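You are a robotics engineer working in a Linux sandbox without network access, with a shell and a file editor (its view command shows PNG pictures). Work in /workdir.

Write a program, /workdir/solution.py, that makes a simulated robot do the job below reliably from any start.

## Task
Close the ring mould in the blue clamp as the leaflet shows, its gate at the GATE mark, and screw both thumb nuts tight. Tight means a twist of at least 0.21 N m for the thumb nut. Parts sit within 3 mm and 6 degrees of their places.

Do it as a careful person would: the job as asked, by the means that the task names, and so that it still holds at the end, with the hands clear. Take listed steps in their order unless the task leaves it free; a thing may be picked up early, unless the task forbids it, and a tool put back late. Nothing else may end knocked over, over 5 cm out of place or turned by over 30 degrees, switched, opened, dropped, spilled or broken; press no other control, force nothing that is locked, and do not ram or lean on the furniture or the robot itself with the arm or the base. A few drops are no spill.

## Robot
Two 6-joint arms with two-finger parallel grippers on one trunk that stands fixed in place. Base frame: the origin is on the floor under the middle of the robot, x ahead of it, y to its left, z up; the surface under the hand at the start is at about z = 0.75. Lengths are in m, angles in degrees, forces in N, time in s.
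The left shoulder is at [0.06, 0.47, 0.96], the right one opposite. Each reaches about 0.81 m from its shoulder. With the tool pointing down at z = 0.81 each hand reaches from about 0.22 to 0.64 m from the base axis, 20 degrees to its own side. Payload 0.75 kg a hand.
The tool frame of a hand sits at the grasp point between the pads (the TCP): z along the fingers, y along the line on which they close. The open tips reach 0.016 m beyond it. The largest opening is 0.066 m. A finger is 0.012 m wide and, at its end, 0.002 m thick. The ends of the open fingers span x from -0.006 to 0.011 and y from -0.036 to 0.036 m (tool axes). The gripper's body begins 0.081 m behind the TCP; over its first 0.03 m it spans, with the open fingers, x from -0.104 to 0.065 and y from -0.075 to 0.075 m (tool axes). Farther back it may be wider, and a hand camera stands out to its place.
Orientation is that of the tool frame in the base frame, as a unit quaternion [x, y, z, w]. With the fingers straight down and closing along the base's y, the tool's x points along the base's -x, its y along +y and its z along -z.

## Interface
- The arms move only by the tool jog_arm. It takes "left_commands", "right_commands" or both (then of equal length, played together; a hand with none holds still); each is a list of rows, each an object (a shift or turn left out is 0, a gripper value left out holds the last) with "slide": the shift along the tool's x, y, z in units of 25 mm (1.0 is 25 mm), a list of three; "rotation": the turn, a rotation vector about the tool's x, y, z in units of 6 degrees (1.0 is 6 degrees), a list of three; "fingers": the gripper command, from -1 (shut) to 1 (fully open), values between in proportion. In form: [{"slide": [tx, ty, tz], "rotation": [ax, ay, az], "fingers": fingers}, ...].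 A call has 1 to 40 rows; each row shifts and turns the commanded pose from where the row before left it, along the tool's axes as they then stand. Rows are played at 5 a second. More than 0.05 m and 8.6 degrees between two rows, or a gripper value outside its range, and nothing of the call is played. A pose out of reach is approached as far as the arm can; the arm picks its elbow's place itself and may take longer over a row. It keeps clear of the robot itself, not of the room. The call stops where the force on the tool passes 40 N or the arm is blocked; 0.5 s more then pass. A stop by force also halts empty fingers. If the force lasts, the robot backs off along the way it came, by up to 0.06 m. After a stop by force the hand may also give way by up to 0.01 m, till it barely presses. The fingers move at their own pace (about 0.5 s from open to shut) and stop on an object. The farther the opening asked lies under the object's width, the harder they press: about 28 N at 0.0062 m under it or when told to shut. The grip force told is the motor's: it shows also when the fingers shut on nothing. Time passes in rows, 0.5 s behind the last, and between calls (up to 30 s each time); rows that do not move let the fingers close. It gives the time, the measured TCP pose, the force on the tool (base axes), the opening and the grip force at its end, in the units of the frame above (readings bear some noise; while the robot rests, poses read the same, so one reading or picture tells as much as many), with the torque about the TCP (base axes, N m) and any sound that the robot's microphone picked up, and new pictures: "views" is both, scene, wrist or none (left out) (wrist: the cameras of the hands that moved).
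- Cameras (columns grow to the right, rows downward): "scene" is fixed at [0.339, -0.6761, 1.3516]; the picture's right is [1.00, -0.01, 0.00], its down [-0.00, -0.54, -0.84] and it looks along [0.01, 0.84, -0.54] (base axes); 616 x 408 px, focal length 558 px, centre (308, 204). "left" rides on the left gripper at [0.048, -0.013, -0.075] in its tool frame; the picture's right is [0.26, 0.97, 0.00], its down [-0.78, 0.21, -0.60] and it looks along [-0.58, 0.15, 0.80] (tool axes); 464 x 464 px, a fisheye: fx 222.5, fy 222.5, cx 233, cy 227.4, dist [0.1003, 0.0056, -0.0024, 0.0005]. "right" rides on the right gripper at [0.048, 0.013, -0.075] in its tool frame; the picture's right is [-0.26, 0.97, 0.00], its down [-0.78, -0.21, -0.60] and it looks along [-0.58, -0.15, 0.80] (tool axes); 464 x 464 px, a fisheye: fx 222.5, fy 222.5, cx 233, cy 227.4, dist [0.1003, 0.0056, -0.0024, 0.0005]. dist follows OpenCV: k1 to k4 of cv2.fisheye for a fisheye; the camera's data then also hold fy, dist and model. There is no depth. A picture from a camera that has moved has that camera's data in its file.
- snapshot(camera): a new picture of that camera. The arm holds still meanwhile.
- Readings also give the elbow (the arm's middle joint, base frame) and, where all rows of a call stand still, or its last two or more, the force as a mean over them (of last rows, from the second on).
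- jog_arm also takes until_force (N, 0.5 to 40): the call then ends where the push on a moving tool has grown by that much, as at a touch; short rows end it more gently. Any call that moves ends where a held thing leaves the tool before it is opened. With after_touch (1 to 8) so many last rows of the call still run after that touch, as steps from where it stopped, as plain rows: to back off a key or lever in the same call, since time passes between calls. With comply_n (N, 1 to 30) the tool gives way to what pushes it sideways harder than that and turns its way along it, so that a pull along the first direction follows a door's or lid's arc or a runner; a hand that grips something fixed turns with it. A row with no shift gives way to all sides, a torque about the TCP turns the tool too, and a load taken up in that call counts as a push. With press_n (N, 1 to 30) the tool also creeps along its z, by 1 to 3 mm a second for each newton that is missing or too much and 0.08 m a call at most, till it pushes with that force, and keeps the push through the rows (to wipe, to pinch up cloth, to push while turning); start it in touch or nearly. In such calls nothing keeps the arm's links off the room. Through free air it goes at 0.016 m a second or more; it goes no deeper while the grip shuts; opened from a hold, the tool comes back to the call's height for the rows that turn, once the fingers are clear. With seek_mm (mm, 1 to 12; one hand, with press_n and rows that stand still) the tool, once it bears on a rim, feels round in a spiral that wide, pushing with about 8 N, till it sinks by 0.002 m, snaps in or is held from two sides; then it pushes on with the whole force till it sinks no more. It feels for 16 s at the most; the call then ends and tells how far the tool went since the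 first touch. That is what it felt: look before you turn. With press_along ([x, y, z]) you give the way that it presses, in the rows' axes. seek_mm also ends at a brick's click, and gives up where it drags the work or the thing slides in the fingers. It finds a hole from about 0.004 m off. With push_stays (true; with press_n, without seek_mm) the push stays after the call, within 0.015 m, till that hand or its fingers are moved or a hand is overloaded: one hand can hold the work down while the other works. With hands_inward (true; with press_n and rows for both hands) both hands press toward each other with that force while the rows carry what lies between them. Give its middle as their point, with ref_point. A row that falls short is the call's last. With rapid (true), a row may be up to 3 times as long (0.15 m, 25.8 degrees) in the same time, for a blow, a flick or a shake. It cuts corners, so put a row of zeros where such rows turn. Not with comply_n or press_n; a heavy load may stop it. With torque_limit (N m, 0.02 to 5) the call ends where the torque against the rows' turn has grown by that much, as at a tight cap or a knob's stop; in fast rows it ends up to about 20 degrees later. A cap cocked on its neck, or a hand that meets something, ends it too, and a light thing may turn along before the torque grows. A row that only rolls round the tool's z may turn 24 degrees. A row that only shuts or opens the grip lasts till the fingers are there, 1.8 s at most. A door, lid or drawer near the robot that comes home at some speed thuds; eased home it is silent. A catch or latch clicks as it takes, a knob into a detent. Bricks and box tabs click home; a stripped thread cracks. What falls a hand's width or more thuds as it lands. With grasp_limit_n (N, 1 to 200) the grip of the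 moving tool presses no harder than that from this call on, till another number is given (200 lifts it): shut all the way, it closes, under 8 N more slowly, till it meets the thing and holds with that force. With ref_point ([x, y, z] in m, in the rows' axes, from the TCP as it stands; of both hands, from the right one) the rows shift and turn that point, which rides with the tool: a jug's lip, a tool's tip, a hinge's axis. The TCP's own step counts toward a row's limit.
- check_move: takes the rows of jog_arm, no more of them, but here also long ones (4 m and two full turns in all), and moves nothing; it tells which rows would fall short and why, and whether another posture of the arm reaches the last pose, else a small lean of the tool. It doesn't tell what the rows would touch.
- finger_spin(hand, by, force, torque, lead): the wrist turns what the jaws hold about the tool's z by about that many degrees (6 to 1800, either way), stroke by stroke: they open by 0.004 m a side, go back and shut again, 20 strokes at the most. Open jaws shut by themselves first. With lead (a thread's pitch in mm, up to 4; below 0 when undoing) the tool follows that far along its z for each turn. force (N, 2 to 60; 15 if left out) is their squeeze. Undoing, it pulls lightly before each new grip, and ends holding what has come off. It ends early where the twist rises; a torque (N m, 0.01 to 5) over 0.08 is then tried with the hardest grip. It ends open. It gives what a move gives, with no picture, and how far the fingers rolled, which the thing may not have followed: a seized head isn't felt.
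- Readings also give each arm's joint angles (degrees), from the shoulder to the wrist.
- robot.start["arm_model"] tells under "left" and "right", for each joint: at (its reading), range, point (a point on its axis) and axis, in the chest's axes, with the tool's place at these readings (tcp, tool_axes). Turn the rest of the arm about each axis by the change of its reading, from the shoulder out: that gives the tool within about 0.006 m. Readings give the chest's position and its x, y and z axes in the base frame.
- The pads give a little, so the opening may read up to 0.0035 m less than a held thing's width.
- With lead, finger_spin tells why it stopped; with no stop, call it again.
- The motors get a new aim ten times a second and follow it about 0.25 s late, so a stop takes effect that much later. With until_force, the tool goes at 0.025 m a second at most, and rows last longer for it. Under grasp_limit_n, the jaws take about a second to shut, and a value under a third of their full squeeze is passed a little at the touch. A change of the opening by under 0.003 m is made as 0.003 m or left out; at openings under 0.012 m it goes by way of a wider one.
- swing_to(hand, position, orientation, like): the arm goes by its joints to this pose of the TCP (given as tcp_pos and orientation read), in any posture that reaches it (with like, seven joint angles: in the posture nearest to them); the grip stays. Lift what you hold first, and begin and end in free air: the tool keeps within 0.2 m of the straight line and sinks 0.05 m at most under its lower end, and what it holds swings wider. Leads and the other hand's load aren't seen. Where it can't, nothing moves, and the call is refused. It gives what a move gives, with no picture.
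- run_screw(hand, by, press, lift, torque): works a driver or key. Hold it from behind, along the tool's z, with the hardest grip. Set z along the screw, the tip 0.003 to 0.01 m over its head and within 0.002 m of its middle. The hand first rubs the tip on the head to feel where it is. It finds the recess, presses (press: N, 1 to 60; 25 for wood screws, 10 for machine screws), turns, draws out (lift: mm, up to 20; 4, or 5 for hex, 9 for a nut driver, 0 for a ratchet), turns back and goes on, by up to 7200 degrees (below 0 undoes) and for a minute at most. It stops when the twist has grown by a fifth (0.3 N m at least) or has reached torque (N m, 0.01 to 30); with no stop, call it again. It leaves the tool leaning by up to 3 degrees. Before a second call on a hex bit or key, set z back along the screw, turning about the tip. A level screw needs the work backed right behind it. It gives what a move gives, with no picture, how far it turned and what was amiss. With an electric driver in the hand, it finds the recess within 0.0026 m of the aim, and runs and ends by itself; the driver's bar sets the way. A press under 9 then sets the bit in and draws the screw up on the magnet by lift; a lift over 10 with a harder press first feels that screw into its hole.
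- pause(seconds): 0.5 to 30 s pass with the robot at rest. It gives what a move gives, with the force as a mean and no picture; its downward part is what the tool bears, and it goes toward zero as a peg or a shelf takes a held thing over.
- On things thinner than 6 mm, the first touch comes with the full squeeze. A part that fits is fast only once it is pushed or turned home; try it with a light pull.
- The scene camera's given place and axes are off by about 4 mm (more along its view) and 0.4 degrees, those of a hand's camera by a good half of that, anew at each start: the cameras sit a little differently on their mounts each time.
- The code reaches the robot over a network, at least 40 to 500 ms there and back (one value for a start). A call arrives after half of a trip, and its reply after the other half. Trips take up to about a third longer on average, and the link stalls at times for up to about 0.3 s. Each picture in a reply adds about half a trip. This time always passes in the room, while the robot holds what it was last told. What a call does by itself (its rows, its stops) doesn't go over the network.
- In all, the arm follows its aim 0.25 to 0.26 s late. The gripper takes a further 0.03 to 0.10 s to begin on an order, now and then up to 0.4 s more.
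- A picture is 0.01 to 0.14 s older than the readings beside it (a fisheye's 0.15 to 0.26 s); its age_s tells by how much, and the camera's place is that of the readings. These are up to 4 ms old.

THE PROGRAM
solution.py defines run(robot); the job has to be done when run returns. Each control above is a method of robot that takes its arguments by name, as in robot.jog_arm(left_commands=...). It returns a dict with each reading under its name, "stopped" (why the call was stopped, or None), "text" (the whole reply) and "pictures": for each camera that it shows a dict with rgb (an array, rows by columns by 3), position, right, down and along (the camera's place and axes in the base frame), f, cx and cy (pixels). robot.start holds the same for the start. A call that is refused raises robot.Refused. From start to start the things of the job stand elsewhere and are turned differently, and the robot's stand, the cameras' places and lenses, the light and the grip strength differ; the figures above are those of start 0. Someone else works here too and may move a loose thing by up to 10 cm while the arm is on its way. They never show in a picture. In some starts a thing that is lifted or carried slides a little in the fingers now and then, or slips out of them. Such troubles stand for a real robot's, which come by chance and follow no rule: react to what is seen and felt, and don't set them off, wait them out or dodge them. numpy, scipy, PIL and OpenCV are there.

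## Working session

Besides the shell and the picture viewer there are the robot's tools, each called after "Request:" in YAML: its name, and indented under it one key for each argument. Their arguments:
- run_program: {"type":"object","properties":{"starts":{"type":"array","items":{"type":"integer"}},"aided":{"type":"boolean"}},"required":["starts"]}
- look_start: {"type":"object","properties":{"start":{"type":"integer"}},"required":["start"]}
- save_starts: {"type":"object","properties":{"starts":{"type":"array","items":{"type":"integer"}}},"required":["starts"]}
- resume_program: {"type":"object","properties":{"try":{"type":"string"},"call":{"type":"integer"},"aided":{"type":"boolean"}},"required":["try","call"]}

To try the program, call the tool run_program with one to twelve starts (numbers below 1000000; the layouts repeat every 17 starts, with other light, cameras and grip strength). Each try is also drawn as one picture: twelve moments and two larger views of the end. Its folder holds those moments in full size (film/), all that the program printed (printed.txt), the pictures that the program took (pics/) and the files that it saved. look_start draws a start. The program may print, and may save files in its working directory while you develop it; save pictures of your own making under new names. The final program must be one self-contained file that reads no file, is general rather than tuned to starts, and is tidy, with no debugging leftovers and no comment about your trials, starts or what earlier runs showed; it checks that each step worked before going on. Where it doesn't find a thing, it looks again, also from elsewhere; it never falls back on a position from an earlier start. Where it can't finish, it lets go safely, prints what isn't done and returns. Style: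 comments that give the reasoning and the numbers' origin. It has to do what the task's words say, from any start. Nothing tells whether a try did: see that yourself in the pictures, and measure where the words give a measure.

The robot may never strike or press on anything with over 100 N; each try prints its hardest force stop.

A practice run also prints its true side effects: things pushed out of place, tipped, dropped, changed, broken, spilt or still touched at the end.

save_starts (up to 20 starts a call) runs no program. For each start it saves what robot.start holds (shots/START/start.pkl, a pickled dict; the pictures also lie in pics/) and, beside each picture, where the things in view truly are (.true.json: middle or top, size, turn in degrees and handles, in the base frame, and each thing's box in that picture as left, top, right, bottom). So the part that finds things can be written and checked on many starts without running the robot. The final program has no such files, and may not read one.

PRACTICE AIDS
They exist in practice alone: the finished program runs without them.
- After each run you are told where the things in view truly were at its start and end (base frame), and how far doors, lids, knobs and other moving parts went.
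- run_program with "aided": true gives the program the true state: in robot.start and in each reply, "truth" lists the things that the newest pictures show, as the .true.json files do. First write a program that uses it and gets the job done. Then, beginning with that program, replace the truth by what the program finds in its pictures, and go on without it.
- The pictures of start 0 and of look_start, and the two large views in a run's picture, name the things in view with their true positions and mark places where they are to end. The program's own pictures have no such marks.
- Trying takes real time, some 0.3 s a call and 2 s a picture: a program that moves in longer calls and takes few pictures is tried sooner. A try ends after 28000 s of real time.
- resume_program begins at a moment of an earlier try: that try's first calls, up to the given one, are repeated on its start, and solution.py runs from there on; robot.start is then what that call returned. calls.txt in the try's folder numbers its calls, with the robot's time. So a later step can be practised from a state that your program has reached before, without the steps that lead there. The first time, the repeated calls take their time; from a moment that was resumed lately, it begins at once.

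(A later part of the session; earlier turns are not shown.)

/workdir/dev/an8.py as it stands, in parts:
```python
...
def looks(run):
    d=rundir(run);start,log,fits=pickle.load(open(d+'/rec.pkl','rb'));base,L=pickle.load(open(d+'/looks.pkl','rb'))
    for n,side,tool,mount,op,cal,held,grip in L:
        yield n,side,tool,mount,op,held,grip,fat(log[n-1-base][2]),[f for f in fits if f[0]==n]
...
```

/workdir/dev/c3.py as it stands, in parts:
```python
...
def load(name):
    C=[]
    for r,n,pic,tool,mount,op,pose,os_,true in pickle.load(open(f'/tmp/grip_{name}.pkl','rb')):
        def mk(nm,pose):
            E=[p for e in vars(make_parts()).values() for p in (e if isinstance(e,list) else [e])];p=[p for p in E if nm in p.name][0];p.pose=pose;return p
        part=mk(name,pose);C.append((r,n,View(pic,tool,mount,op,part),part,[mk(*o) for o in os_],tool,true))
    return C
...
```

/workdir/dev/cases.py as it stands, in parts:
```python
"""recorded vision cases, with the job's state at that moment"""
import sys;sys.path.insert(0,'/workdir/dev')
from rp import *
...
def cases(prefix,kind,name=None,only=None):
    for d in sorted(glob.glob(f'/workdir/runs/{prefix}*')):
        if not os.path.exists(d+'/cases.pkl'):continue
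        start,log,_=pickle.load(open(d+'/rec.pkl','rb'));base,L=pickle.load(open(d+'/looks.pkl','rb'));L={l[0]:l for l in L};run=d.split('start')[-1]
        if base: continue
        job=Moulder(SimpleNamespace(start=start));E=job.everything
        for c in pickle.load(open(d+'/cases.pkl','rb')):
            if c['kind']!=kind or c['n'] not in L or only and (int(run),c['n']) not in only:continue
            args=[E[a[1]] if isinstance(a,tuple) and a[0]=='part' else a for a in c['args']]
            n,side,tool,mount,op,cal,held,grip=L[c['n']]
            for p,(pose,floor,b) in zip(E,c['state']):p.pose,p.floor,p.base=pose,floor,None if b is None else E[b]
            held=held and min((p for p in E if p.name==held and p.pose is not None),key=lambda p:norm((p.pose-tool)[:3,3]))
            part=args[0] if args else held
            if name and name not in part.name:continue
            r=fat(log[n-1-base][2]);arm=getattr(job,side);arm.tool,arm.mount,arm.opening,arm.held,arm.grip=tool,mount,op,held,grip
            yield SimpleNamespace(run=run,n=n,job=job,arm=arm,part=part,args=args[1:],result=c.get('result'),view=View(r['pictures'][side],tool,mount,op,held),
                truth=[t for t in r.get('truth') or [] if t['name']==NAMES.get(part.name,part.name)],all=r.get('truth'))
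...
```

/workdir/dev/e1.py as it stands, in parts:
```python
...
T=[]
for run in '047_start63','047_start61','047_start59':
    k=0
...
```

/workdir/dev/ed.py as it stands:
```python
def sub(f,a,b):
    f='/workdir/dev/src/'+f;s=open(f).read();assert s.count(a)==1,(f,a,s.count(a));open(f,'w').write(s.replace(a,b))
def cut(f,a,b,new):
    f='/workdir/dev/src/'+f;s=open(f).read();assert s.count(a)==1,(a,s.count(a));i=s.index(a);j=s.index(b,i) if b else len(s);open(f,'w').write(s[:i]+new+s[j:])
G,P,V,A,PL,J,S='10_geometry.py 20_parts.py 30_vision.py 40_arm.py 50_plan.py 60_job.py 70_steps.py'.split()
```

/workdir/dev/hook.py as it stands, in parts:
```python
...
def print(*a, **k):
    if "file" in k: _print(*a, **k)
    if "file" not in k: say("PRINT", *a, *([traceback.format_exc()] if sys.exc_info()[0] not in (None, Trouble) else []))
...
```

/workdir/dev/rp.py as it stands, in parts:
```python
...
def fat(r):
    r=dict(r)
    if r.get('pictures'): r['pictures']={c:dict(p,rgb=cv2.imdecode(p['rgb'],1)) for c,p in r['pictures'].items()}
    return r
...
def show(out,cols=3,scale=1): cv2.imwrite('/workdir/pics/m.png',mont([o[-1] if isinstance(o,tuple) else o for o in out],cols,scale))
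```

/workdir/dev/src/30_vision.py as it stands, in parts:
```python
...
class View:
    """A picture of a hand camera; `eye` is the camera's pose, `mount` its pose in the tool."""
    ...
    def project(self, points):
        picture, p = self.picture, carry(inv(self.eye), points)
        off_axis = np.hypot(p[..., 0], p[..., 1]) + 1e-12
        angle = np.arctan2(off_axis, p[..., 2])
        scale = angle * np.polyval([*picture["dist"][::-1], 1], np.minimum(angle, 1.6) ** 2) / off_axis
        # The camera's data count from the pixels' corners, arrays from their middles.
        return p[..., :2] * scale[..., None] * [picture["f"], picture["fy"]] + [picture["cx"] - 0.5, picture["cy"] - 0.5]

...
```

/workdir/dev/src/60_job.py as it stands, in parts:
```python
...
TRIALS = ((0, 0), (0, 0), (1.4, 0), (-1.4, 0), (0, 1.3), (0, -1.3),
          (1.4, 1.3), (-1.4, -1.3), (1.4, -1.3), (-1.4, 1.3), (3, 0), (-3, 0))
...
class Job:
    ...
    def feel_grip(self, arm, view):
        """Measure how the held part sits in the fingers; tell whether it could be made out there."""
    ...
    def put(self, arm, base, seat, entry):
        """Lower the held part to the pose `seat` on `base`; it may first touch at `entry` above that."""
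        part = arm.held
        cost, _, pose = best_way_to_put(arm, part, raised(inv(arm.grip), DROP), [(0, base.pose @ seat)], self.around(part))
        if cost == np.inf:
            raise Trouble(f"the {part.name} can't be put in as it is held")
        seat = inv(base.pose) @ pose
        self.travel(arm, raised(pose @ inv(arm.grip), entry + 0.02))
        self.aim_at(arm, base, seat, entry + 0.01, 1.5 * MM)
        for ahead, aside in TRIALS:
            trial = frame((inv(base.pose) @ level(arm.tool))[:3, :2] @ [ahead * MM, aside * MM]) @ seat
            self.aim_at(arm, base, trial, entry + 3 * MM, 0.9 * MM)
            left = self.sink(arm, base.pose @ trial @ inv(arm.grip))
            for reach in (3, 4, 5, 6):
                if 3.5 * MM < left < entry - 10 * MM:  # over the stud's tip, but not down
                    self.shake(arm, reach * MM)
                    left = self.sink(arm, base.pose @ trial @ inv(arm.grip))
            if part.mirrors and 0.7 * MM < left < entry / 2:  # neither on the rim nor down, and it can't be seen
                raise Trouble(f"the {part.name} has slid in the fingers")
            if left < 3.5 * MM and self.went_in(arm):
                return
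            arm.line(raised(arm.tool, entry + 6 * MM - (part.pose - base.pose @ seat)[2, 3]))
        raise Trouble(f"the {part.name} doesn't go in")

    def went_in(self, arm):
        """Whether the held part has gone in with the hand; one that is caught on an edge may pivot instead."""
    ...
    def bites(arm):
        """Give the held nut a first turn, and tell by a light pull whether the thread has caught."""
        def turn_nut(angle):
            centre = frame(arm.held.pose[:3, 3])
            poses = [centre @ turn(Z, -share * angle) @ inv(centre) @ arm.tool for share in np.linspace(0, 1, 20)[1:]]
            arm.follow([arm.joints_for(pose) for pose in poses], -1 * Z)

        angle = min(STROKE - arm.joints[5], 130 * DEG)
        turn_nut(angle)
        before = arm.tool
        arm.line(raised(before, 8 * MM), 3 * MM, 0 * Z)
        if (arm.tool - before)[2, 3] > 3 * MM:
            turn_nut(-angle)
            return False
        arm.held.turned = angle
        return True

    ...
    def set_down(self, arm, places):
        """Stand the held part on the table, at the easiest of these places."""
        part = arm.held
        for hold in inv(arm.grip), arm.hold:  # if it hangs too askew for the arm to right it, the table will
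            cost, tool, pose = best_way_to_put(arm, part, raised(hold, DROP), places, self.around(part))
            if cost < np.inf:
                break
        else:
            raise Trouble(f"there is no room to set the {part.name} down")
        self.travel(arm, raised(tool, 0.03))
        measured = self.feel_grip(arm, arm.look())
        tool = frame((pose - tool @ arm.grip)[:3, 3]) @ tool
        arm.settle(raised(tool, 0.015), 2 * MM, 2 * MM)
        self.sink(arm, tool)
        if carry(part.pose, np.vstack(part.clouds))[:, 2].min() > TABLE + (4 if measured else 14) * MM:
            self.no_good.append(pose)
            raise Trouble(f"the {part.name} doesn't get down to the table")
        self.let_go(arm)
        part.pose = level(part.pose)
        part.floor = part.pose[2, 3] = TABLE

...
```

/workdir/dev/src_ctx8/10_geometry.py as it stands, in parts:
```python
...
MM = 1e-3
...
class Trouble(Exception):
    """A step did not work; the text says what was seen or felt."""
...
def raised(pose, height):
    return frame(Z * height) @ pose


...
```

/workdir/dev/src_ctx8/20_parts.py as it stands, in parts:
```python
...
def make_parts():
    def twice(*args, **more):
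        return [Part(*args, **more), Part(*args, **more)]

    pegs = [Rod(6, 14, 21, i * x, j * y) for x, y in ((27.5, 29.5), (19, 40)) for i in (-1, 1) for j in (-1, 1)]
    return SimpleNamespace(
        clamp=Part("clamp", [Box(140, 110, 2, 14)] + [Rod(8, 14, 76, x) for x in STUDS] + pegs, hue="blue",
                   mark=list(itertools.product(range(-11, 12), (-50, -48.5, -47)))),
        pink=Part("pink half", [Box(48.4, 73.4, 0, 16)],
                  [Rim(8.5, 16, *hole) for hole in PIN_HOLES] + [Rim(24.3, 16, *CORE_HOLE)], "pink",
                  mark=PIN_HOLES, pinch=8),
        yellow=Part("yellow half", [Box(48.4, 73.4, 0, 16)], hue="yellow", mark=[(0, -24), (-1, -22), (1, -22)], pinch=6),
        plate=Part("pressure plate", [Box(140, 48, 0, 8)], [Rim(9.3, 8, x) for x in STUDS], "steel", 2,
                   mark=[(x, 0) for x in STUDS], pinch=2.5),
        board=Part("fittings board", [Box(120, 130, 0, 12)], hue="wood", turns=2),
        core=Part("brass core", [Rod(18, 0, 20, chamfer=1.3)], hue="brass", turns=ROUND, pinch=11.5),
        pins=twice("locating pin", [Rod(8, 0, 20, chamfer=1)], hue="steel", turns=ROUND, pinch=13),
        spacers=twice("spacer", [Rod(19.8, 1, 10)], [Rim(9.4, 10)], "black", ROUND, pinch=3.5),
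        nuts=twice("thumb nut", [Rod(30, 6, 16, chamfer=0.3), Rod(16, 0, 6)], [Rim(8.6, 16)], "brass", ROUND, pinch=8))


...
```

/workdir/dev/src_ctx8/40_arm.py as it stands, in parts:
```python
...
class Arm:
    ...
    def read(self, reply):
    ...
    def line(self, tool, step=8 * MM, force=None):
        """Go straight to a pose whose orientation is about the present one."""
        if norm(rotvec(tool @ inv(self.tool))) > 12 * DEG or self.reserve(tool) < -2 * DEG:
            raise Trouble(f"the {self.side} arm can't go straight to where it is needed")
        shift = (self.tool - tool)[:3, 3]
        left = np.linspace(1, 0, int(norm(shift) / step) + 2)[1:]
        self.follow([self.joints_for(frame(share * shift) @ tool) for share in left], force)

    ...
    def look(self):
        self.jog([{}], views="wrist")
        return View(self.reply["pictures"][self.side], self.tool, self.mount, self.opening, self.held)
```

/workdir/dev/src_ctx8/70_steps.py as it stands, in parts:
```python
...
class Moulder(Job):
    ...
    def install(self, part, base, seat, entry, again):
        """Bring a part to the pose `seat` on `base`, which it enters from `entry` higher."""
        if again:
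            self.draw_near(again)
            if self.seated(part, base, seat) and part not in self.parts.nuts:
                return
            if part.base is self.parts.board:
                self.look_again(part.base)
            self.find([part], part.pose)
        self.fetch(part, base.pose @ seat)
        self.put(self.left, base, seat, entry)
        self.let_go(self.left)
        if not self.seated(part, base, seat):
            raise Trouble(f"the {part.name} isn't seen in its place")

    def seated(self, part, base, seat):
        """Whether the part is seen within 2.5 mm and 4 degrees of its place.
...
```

```bash
cd /workdir; cat > dev/tr4.py <<'E'
"""nearest thing of a name to the hand: tr4.py RUN a b NAME [step]"""
import sys,pickle,glob,numpy as np
d=sorted(glob.glob(f'/workdir/runs/{sys.argv[1]}*'))[-1];s,log,f=pickle.load(open(d+'/rec.pkl','rb'));base=pickle.load(open(d+'/looks.pkl','rb'))[0]
I=lambda v:','.join(str(int(x)) for x in np.round(v))
for n in range(int(sys.argv[2]),int(sys.argv[3])+1,int((sys.argv+[1])[5])):
    name,k,r=log[n-1-base];side='right' if 'right_commands' in k else 'left';tcp=np.array(r[side+'_tcp_pos'])
    P=[t for t in r.get('truth') or [] if sys.argv[4] in t['name']]
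    t=min(P,key=lambda t:np.linalg.norm(t['centre']-tcp)) if P else None
    print(f"{n}{side[0]}{len(k[side+'_commands'])} {I(tcp*1e3)} o{r[side+'_opening']*1e3:.0f} F{I(r[side+'_ft_force'])} w{r[side+'_joint angles'][6]:.0f}",t and f"d {I((t['centre']-tcp)*1e3)} z{t['centre'][2]*1e3:.0f} y{t['yaw']:.0f} t{t['tilt']}",r.get('sound') or '')
E
python3 dev/tr4.py 048_start71 476 520 "thumb nut"; awk -F'[][]' '$2>=470 && $2<=517' runs/048_start71/dev.log | grep -v " line \|fit clamp" | cut -c1-130
```

```text
476l16 288,348,952 o36 F3,-2,0 w25 d 186,-132,-123 z829 y20 t0 
477r14 402,-93,836 o54 F-3,-5,0 w-10 d -4,4,-66 z770 y-80 t0 
478r2 402,-93,836 o42 F-3,-4,0 w-10 d -4,4,-66 z770 y-80 t0 
479r1 402,-93,836 o42 F-4,-4,0 w-10 d -4,4,-66 z770 y-80 t0 
480r4 403,-92,810 o42 F1,1,2 w-12 d -5,3,-40 z770 y-80 t0 
481r1 403,-92,810 o42 F1,0,2 w-12 d -5,3,-40 z770 y-80 t0 
482r3 402,-93,790 o42 F0,-1,1 w-12 d -4,4,-20 z770 y-80 t0 
483r2 403,-91,794 o42 F4,4,-2 w-12 d -5,2,-24 z770 y-80 t0 
484r2 402,-92,791 o42 F1,0,1 w-12 d -4,3,-21 z770 y-80 t0 
485r2 404,-92,790 o42 F0,-1,2 w-12 d -6,3,-20 z770 y-80 t0 
486r2 402,-92,790 o42 F1,0,0 w-12 d -4,3,-20 z770 y-80 t0 
487r1 402,-92,790 o42 F0,0,0 w-12 d -4,3,-20 z770 y-80 t0 
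488r2 401,-92,790 o29 F0,-2,1 w-12 d -4,3,-20 z770 y-81 t0 
489r7 399,-92,815 o29 F1,1,-3 w-12 d -4,4,-20 z795 y-81 t0 
490r8 276,13,809 o29 F-2,-7,1 w-8 d -6,4,-21 z788 y-67 t1 
491r2 278,15,810 o29 F1,4,-2 w-8 d -6,4,-21 z789 y-67 t0 
492r1 278,15,810 o29 F1,4,-2 w-8 d -6,4,-21 z789 y-67 t0 
493r3 277,14,794 o29 F0,1,0 w-8 d -5,4,-22 z772 y-67 t1 
494r2 278,14,791 o29 F1,-1,0 w-8 d -6,4,-22 z769 y-67 t1 
495r2 278,13,788 o29 F-1,-3,1 w-8 d -6,4,-21 z766 y-67 t1 
496r2 278,14,785 o29 F0,-1,2 w-8 d -5,3,-22 z763 y-67 t0 
497r2 278,14,782 o29 F-1,-3,1 w-8 d -6,4,-22 z760 y-67 t1 
498r2 278,14,779 o29 F-3,-4,2 w-8 d -5,4,-21 z758 y-67 t1 
499r2 278,15,779 o29 F0,0,5 w-8 d -5,4,-21 z758 y-67 t0 
500r2 278,15,779 o29 F0,0,15 w-8 d -5,4,-21 z758 y-67 t0 
501r1 278,15,779 o29 F0,-2,-1 w-8 d -5,4,-21 z758 y-67 t0 
502r2 278,14,780 o36 F0,-2,0 w-8 d -5,4,-22 z758 y-67 t0 
503r8 278,13,810 o36 F0,0,-2 w-8 d -5,5,-52 z758 y-67 t0 
504r18 290,-355,955 o36 F2,1,1 w26 d -17,373,-197 z758 y-67 t0 
505l16 276,27,817 o36 F-2,6,0 w4 d -3,-9,-59 z758 y-67 t0 
506l2 276,26,817 o42 F-1,4,1 w4 d -3,-8,-59 z758 y-67 t0 
507l1 276,26,817 o42 F-2,4,0 w4 d -3,-8,-59 z758 y-67 t0 
508l3 277,20,801 o42 F-1,2,1 w3 d -4,-2,-43 z758 y-67 t0 
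509l2 276,22,798 o42 F-1,0,2 w3 d -3,-5,-40 z758 y-67 t0 
510l1 276,22,798 o42 F-1,2,1 w3 d -3,-5,-40 z758 y-67 t0 
511l3 276,22,781 o42 F-1,0,1 w3 d -4,-4,-23 z758 y-67 t0 
512l2 276,23,778 o42 F0,-2,2 w3 d -3,-5,-20 z758 y-67 t0 
513l1 276,24,778 o42 F1,-1,-1 w3 d -3,-6,-20 z758 y-67 t0 
514l2 276,23,778 o29 F1,-4,1 w3 d -3,-5,-20 z758 y-68 t0 
515l7 277,22,804 o29 F1,-2,-3 w3 d -3,-5,-19 z785 y-68 t0 
516l9 276,22,872 o0 F2,-1,-2 w3 d 48,-13,-114 z758 y-116 t180 
517l1 275,20,873 o0 F2,-2,1 w3 d 49,-11,-115 z758 y-116 t180 
518l2 274,20,871 o10 F1,-3,0 w3 d 50,-11,-113 z758 y-116 t180 
519r1 289,-356,952 o36 F-1,-1,-1 w26 d 35,365,-194 z758 y-116 t180 
520r2 289,-356,952 o46 F-1,-1,-1 w26 d 35,365,-194 z758 y-116 t180 
[471]   fit search thumb nut 0.87
[471]   fit thumb nut share 1.00 match 0.99 score 0.85 [-0.42  0.27  1.   -0.36 -1.24  0.  ]
[471] seated thumb nut True
[471] checkpoint 11
[471] ===== 12 putting in a thumb nut t=830
[475] take thumb nut right cost 0.6 lean 0 [ 47.3   55.9   62.66   1.33  63.39 -11.06]
[478] fingers 42.0 -> 42.2
[479]   fit fittings board share 0.79 match 1.00 score 0.98 [ 0.92 -0.01  0.36  0.06 -0.15  1.23]
[479]   fit thumb nut share 1.00 match 0.95 score 0.72 [-0.97 -0.02  0.87 -0.03 -0.07  0.  ]
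[480] settle True [-0.29  0.44  1.1 ]
[481]   fit fittings board share 0.73 match 1.00 score 0.98 [ 0.09  0.13  0.39  0.16 -0.1   0.07]
[481]   fit thumb nut share 1.00 match 0.98 score 0.70 [-0.22  0.06  0.98 -0.06 -0.23  0.  ]
[484] settle True [0.3  0.36 1.63]
[486] settle True [-0.03  0.05 -0.59]
[488] fingers 0.0 -> 28.7
[492]   fit thumb nut share 0.91 match 0.99 score 0.82 [-0.14  0.38 -0.13  1.84 -1.48  0.04]
[493] settle True [ 0.13 -0.12 -1.2 ]
[500] sink left 1.59
[502] fingers 36.0 -> 35.6
[503] take thumb nut left cost 0.2 lean 0 [-62.81  54.58  68.36  -4.42  58.9   -3.32]
[506] fingers 42.0 -> 41.9
[507]   fit thumb nut share 1.00 match 0.88 score 0.72 [ 1.88  0.7   1.68 -0.01 -0.14  0.  ]
[509] settle True [-0.85 -0.49  0.64]
[510]   fit thumb nut share 1.00 match 0.92 score 0.70 [-0.33  0.32  2.1  -0.14 -0.1   0.  ]
[511] settle True [-0.55  0.21 -0.65]
[512] settle True [-0.3   0.07 -0.59]
[514] fingers 0.0 -> 28.7
[516] STOP jog_arm stopped in row 9 (left hand): the held thing left the tool; the commanded pose is now the measured one False
[516] PRINT Trouble: the thumb nut has left the fingers
```

```bash
cd /workdir; python3 dev/tr4.py 048_start71 560 900 "thumb nut" 12 | cut -c1-100; echo; python3 dev/tr4.py 048_start73 646 686 "thumb nut"
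```

```text
560l3 490,111,856 o29 F-1,-1,-3 w1 d -1,-4,-15 z841 y-80 t179 
572l2 490,110,848 o29 F0,0,5 w2 d -1,-4,-15 z833 y-79 t178 
584l2 490,112,855 o29 F4,-3,-1 w2 d -2,-4,-14 z841 y-79 t177 
596l1 494,113,862 o29 F2,-1,-3 w2 d -2,-5,-14 z848 y-79 t177 
608l19 491,111,851 o29 F-5,6,-1 w3 d -1,-4,-14 z837 y-78 t178 
620l3 488,110,856 o29 F3,-2,-3 w-130 d 1,-5,-16 z840 y151 t177 
632l2 489,112,848 o29 F1,0,0 w2 d -1,-4,-14 z834 y-79 t177 
644l2 489,109,849 o29 F1,-1,6 w2 d -3,-3,-15 z834 y-79 t178 
656l2 492,111,854 o29 F4,-2,-3 w2 d -2,-5,-14 z840 y-79 t177 
668l2 492,112,861 o29 F4,-2,0 w2 d -1,-4,-15 z846 y-79 t178 
680l19 490,110,844 o29 F-5,4,0 w2 d -2,-4,-14 z830 y-79 t176 
692l2 490,107,848 o29 F-4,4,9 w3 d -2,-4,-14 z834 y-78 t177 
704l2 488,111,853 o29 F1,-2,3 w2 d -1,-4,-15 z838 y-73 t178 
716l2 493,109,855 o29 F3,-3,0 w2 d -1,-4,-14 z841 y-73 t177 
728r2 289,-356,953 o56 F1,0,0 w26 d 195,455,-92 z861 y-64 t154 
740l2 272,23,789 o27 F-3,2,0 w6 d -2,-6,-18 z771 y-84 t151 
752l1 501,149,883 o36 F-7,5,0 w-1 d -27,67,-54 z829 y20 t0 
764l1 275,25,795 o42 F-2,2,2 w4 d -3,-5,-37 z758 y-85 t180 
776l1 491,111,862 o27 F0,0,-2 w61 d -3,-6,-15 z847 y1 t178 
788l3 490,113,856 o27 F-1,0,-3 w60 d -2,-6,-15 z841 y0 t178 
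800l2 491,113,855 o27 F-8,6,-1 w60 d -3,-6,-15 z840 y1 t177 
812l1 491,112,856 o27 F1,-1,-2 w61 d -3,-6,-15 z841 y1 t177 
824l3 486,111,838 o27 F5,-4,-5 w-66 d 3,-4,-13 z825 y-130 t176 
836l2 473,219,857 o39 F1,-1,3 w155 d 1,-3,-28 z829 y20 t0 
848l14 474,220,845 o27 F0,0,0 w-155 d -1,-4,-18 z827 y112 t0 
860l14 473,220,843 o27 F2,-1,-1 w-155 d 0,-4,-19 z824 y-158 t0 
872l2 472,220,842 o38 F1,0,1 w155 d 1,-4,-19 z823 y-113 t0 
884l1 489,112,847 o38 F3,-3,1 w155 d 0,-5,-25 z822 y-130 t180 
896l1 486,115,868 o38 F7,-5,0 w155 d 2,-8,-46 z822 y-130 t180 

646l2 477,88,857 o29 F2,-2,-2 w-18 d 0,7,-15 z842 y-71 t2 
647l1 479,87,857 o29 F7,-6,-1 w-18 d 0,7,-15 z842 y-71 t3 
648l2 477,89,849 o29 F0,0,0 w-18 d 0,7,-14 z835 y-71 t3 
649l2 477,89,851 o29 F-3,2,0 w-18 d 0,7,-14 z837 y-71 t2 
650l2 478,88,851 o29 F-5,4,-1 w-18 d 0,7,-14 z837 y-71 t3 
651l2 477,87,849 o29 F0,0,2 w-18 d 1,8,-14 z835 y-71 t3 
652l2 477,88,847 o29 F-1,-1,1 w-18 d 1,7,-14 z833 y-71 t2 
653l2 477,88,846 o29 F0,0,2 w-18 d 1,7,-15 z831 y-71 t2 
654l2 477,88,844 o29 F1,-2,6 w-18 d 0,8,-15 z829 y-72 t0 
655l2 477,88,844 o29 F1,-1,7 w-18 d 0,8,-15 z829 y-72 t0 
656l2 478,88,844 o29 F0,-2,14 w-18 d -1,8,-15 z829 y-72 t0 
657l19 472,92,843 o29 F-5,5,2 w-148 d 5,4,-14 z829 y158 t0 
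658l3 470,93,846 o29 F-7,7,-13 w-148 d 6,4,-14 z832 y157 t2 
659l19 478,88,844 o27 F12,-11,-4 w-19 d 0,9,-16 z829 y-84 t0 
660l2 477,89,847 o27 F0,0,-11 w-19 d 0,9,-16 z831 y-84 t1 
661l1 477,89,847 o27 F1,0,-11 w-19 d -1,9,-15 z832 y-84 t1 
662l2 477,89,846 o27 F9,-8,-8 w-19 d 0,9,-15 z831 y-84 t1 
663l2 476,90,849 o27 F2,-3,-12 w-19 d 0,9,-16 z833 y-84 t2 
664l2 475,91,850 o27 F-2,0,-12 w-19 d 0,8,-16 z834 y-84 t2 
665l2 476,91,850 o27 F1,-1,-14 w-19 d -1,8,-16 z834 y-83 t2 
666l2 476,90,848 o27 F0,-1,-12 w-19 d 0,9,-16 z832 y-83 t1 
667l2 476,90,849 o27 F1,0,-14 w-19 d 0,9,-16 z833 y-83 t2 
668l2 476,91,850 o27 F-5,3,-14 w-19 d -1,8,-16 z834 y-83 t2 
669l2 476,91,850 o27 F-1,1,-14 w-19 d -1,9,-17 z834 y-83 t2 
670l2 476,90,851 o27 F0,-1,-14 w-19 d 0,9,-17 z834 y-84 t2 
671l2 478,89,849 o27 F0,0,-9 w-19 d -1,8,-16 z833 y-84 t2 
672l2 478,88,847 o27 F1,0,-8 w-19 d 0,9,-16 z831 y-84 t1 
673l2 479,88,847 o27 F0,-2,-7 w-19 d 0,9,-17 z830 y-84 t1 
674l2 480,88,846 o27 F3,-1,-1 w-19 d -1,8,-17 z829 y-84 t0 
675l2 480,88,846 o27 F0,0,-4 w-19 d -1,8,-17 z829 y-84 t0 
676l2 480,88,846 o27 F0,0,2 w-19 d -1,8,-17 z829 y-84 t0 
677l19 473,93,844 o27 F-13,11,-6 w-148 d 6,3,-16 z829 y147 t0 
678l3 474,91,856 o27 F-10,8,-15 w-148 d 7,3,-17 z839 y147 t5 
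679l19 484,83,854 o27 F10,-9,-9 w-19 d 1,8,-19 z835 y-84 t3 
680l2 483,84,857 o27 F-7,5,-14 w-19 d 1,8,-20 z837 y-84 t4 
681l1 483,84,857 o27 F-8,7,-15 w-19 d 1,8,-20 z837 y-84 t4 
682l2 486,82,860 o27 F-9,6,-11 w-21 d 0,7,-19 z841 y-85 t6 
683l2 486,83,861 o27 F-10,9,-12 w-22 d 0,7,-20 z841 y-85 t6 
684l2 495,83,868 o0 F-1,1,-2 w-21 d -2,1,-39 z829 y-86 t0 
685l1 500,80,880 o0 F4,-4,-1 w-21 d -7,4,-51 z829 y-86 t0 
686l2 502,79,882 o10 F6,-6,-1 w-21 d -9,5,-53 z829 y-86 t0 
```

```bash
cd /workdir; cat > dev/e7.py <<'E'
import re,glob,pickle,numpy as np
B=[]
for d in sorted(glob.glob('/workdir/runs/0[34]*')):
    try: L=open(d+'/dev.log').read();base=pickle.load(open(d+'/looks.pkl','rb'))[0]
    except Exception: continue
    ms=re.findall(r'\[(\d+)\] bites (\w+)',L)
    if not ms or d.endswith('start71'): continue
    log=pickle.load(open(d+'/rec.pkl','rb'))[1]
    for n,res in ms:
        n=int(n)-(res=='False');a,b=log[n-2-base][2],log[n-1-base][2];tcp=np.array(b['left_tcp_pos'])
        def nut(r): 
            P=[t for t in r.get('truth') or [] if 'thumb' in t['name']];return min(P,key=lambda t:np.linalg.norm(t['centre']-tcp))
        def cl(r): return [t for t in r['truth'] if 'clamp' in t['name']][0]
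        try: B.append((res,(tcp[2]-a['left_tcp_pos'][2])*1e3,b['left_ft_force'][2],nut(b)['centre'][2]*1e3,cl(b)['tilt'],nut(a)['tilt'],d[-11:],n))
        except Exception as e: pass
T=np.array([b[1:6] for b in B if b[0]=='True']);print(len(T),'rise',np.percentile(T[:,0],[0,10,50,90,97,100]).round(1),'F',np.percentile(T[:,1],[0,10,50,90,100]).round(1),'z',np.unique(T[:,2].round(),return_counts=True),'tilt',np.unique(T[:,3],return_counts=True))
for b in B:
    if b[0]=='False':print(*[round(x,1) if isinstance(x,float) else x for x in b])
E
python3 dev/e7.py
```

```text
106 rise [-0.1  0.1  0.5  2.1  2.3  2.7] F [-15.7 -14.2 -12.  -10.2  -9.1] z (array([829., 830., 831.]), array([65, 24, 17])) tilt (array([0., 1.]), array([76, 30]))
False 3.1 -11.9 832.0 1 0 035_start22 663
False 3.9 -11.5 832.0 2 0 037_start31 472
False 3.7 -12.6 832.0 2 0 048_start73 658
False 11.2 -14.7 839.0 5 0 048_start73 678
False 7.0 -2.7 837.0 0 6 048_start74 459
```

```bash
cd /workdir; cat > dev/e8.py <<'E'
import re,glob,pickle,numpy as np
N={"pink half":"pink mould half","yellow half":"yellow mould half"};tot=0
for d in sorted(glob.glob('/workdir/runs/0[234]*')):
    try: L=open(d+'/dev.log').read();base=pickle.load(open(d+'/looks.pkl','rb'))[0]
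    except Exception: continue
    tot+=base==0 and '===== 13' in L
    ms=re.findall(r'\[(\d+)\] PRINT Trouble: the (.*) has left the fingers',L)
    if not ms: continue
    log=pickle.load(open(d+'/rec.pkl','rb'))[1]
    for n,name in ms:
        n=int(n);tk=[int(m) for m in re.findall(r'\[(\d+)\] fingers 0.0',L) if int(m)<n][-1];k,b=log[n-1-base][1:];side='right' if 'right_commands' in k else 'left';tcp=np.array(b[side+'_tcp_pos'])
        r=log[min(n+2-base,len(log)-1)][2];P=[t for t in r.get('truth') or [] if t['name']==N.get(name,name)];t=P and min(P,key=lambda t:np.linalg.norm(t['centre'][:2]-tcp[:2]))
        print(d[-11:],n,name,side,'calls',n-tk,'t %.1f'%(b['t']-log[tk-1-base][2]['t']),'tcp z',tcp[2].round(3),t and (t['centre'][2],t['tilt']))
print(tot)
E
python3 dev/e8.py
```

```text
034_start18 283 pressure plate right calls 3 t 7.0 tcp z 0.866 (0.754, 0)
035_start19 417 thumb nut right calls 1 t 1.7 tcp z 0.804 (0.77, 0)
035_start21 543 pressure plate right calls 2 t 4.3 tcp z 0.847 (0.766, 0)
035_start22 548 thumb nut left calls 2 t 3.7 tcp z 0.822 (0.758, 0)
037_start25 158 pink half left calls 11 t 16.6 tcp z 0.796 (0.772, 0)
037_start31 288 pressure plate left calls 1 t 2.8 tcp z 0.807 (0.766, 0)
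037_start32 642 yellow half left calls 85 t 121.2 tcp z 0.967 (0.758, 180)
037_start34 306 pressure plate left calls 2 t 3.4 tcp z 0.828 (0.754, 0)
039_start27 325 pressure plate right calls 2 t 3.9 tcp z 0.837 (0.766, 0)
043_start40 274 pressure plate left calls 3 t 7.4 tcp z 0.867 (0.761, 17)
043_start44 377 pressure plate left calls 2 t 4.4 tcp z 0.853 (0.754, 0)
043_start44 405 pressure plate left calls 2 t 4.5 tcp z 0.855 (0.754, 0)
043_start44 439 pressure plate left calls 3 t 7.9 tcp z 0.865 (0.754, 0)
046_start52 326 pressure plate right calls 3 t 7.3 tcp z 0.871 (0.787, 19)
047_start56 389 pressure plate left calls 1 t 2.9 tcp z 0.795 (0.754, 0)
048_start71 516 thumb nut left calls 2 t 4.6 tcp z 0.872 (0.758, 180)
048_start72 317 pressure plate left calls 2 t 3.7 tcp z 0.816 (0.754, 0)
048_start73 684 thumb nut left calls 45 t 62.8 tcp z 0.868 (0.829, 0)
52
```

```bash
cd /workdir/dev; cat > /tmp/p.py <<'E'
import sys;sys.path.insert(0,'/workdir/dev')
from ed import *
sub(J,'''            if part.mirrors and 0.7 * MM < left < entry / 2:  # neither on the rim nor down, and it can't be seen
                raise Trouble(f"the {part.name} has slid in the fingers")
            if left < 3.5 * MM and self.went_in(arm):
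                return
''','''            # A pin may slide in the fingers unseen, so it has to get well under the height at which it was last blocked.
            if left < (blocked - 6 * MM if part.mirrors else 3.5 * MM) and self.went_in(arm):
                return
            blocked = left
''')
sub(J,'''        for ahead, aside in TRIALS:
''','''        blocked = entry
        for ahead, aside in TRIALS:
''')
sub(J,'''        measured = self.feel_grip(arm, arm.look())
''','''        measured = not part.mirrors and self.feel_grip(arm, arm.look())
''')
sub(J,'''        before = arm.tool
        arm.line(raised(before, 8 * MM), 3 * MM, 0 * Z)
        if (arm.tool - before)[2, 3] > 3 * MM:
''','''        before = arm.tool
        arm.line(raised(before, 8 * MM), 3 * MM, 0 * Z)
        # A loose nut comes up with 3 N; a caught one pulls with 9 N or more, which may tip the clamp a little.
        if (arm.tool - before)[2, 3] > 3 * MM and arm.reply[arm.side + "_ft_force"][2] > -7:
''')
sub(S,'''            if self.seated(part, base, seat) and part not in self.parts.nuts:
''','''            if self.seated(part, base, seat):
''')
E
python3 /tmp/p.py; cat > e9.py <<'E'
from cases import *
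T=[]
for run,name,cond in (('047_start59','locating',lambda t:t['tilt']>60),('047_start61','locating',lambda t:t['tilt']>60),('048_start70','locating',lambda t:t['tilt']>60),('048_start71','thumb',lambda t:t['tilt']>170 and t['centre'][2]<.77)):
    d='/workdir/runs/'+run;start,log,_=pickle.load(open(d+'/rec.pkl','rb'));L=pickle.load(open(d+'/looks.pkl','rb'))[1];k=[]
    for n,side,tool,mount,op,cal,held,grip in L:
        r=log[n-1][2];t=[t for t in r.get('truth') or [] if name in t['name'] and cond(t)]
        if not t: continue
        v=View(fat(r)['pictures'][side],tool,mount,op);u=v.project(np.array(t[0]['centre']));dist=norm(v.eye[:3,3]-t[0]['centre'])
        if not(40<u.min() and u.max()<424) or dist>.3 or held: continue
        z=4;im=cv2.resize(v.picture['rgb'][:,:,::-1],None,fx=z,fy=z,interpolation=cv2.INTER_CUBIC);cc=(u*z).astype(int)
        im=im[cc[1]-110:cc[1]+110,cc[0]-110:cc[0]+110].copy();cv2.putText(im,f'{run[-2:]}:{n} d{dist:.2f}',(3,14),0,.5,(0,255,255),1);k.append(im)
        if len(k)==6:break
    T+=k+[k[0]*0]*(6-len(k));print(t)
show(T,6)
E
python3 e9.py
```

```text
[{'name': 'locating pin', 'centre': [0.365, 0.066, 0.784], 'size': [0.008, 0.008, 0.02], 'yaw': 15.0, 'tilt': 90, 'foot_top_z': [0.778, 0.789]}]
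[{'name': 'locating pin', 'centre': [0.451, 0.114, 0.784], 'size': [0.008, 0.008, 0.02], 'yaw': -109.0, 'tilt': 90, 'foot_top_z': [0.778, 0.79]}]
[{'name': 'locating pin', 'centre': [0.261, -0.085, 0.754], 'size': [0.008, 0.008, 0.02], 'yaw': 165.0, 'tilt': 90, 'foot_top_z': [0.748, 0.76]}]
[{'name': 'thumb nut', 'centre': [0.272, 0.02, 0.758], 'size': [0.03, 0.03, 0.016], 'yaw': -85.0, 'tilt': 180, 'foot_top_z': [0.75, 0.766]}]
```

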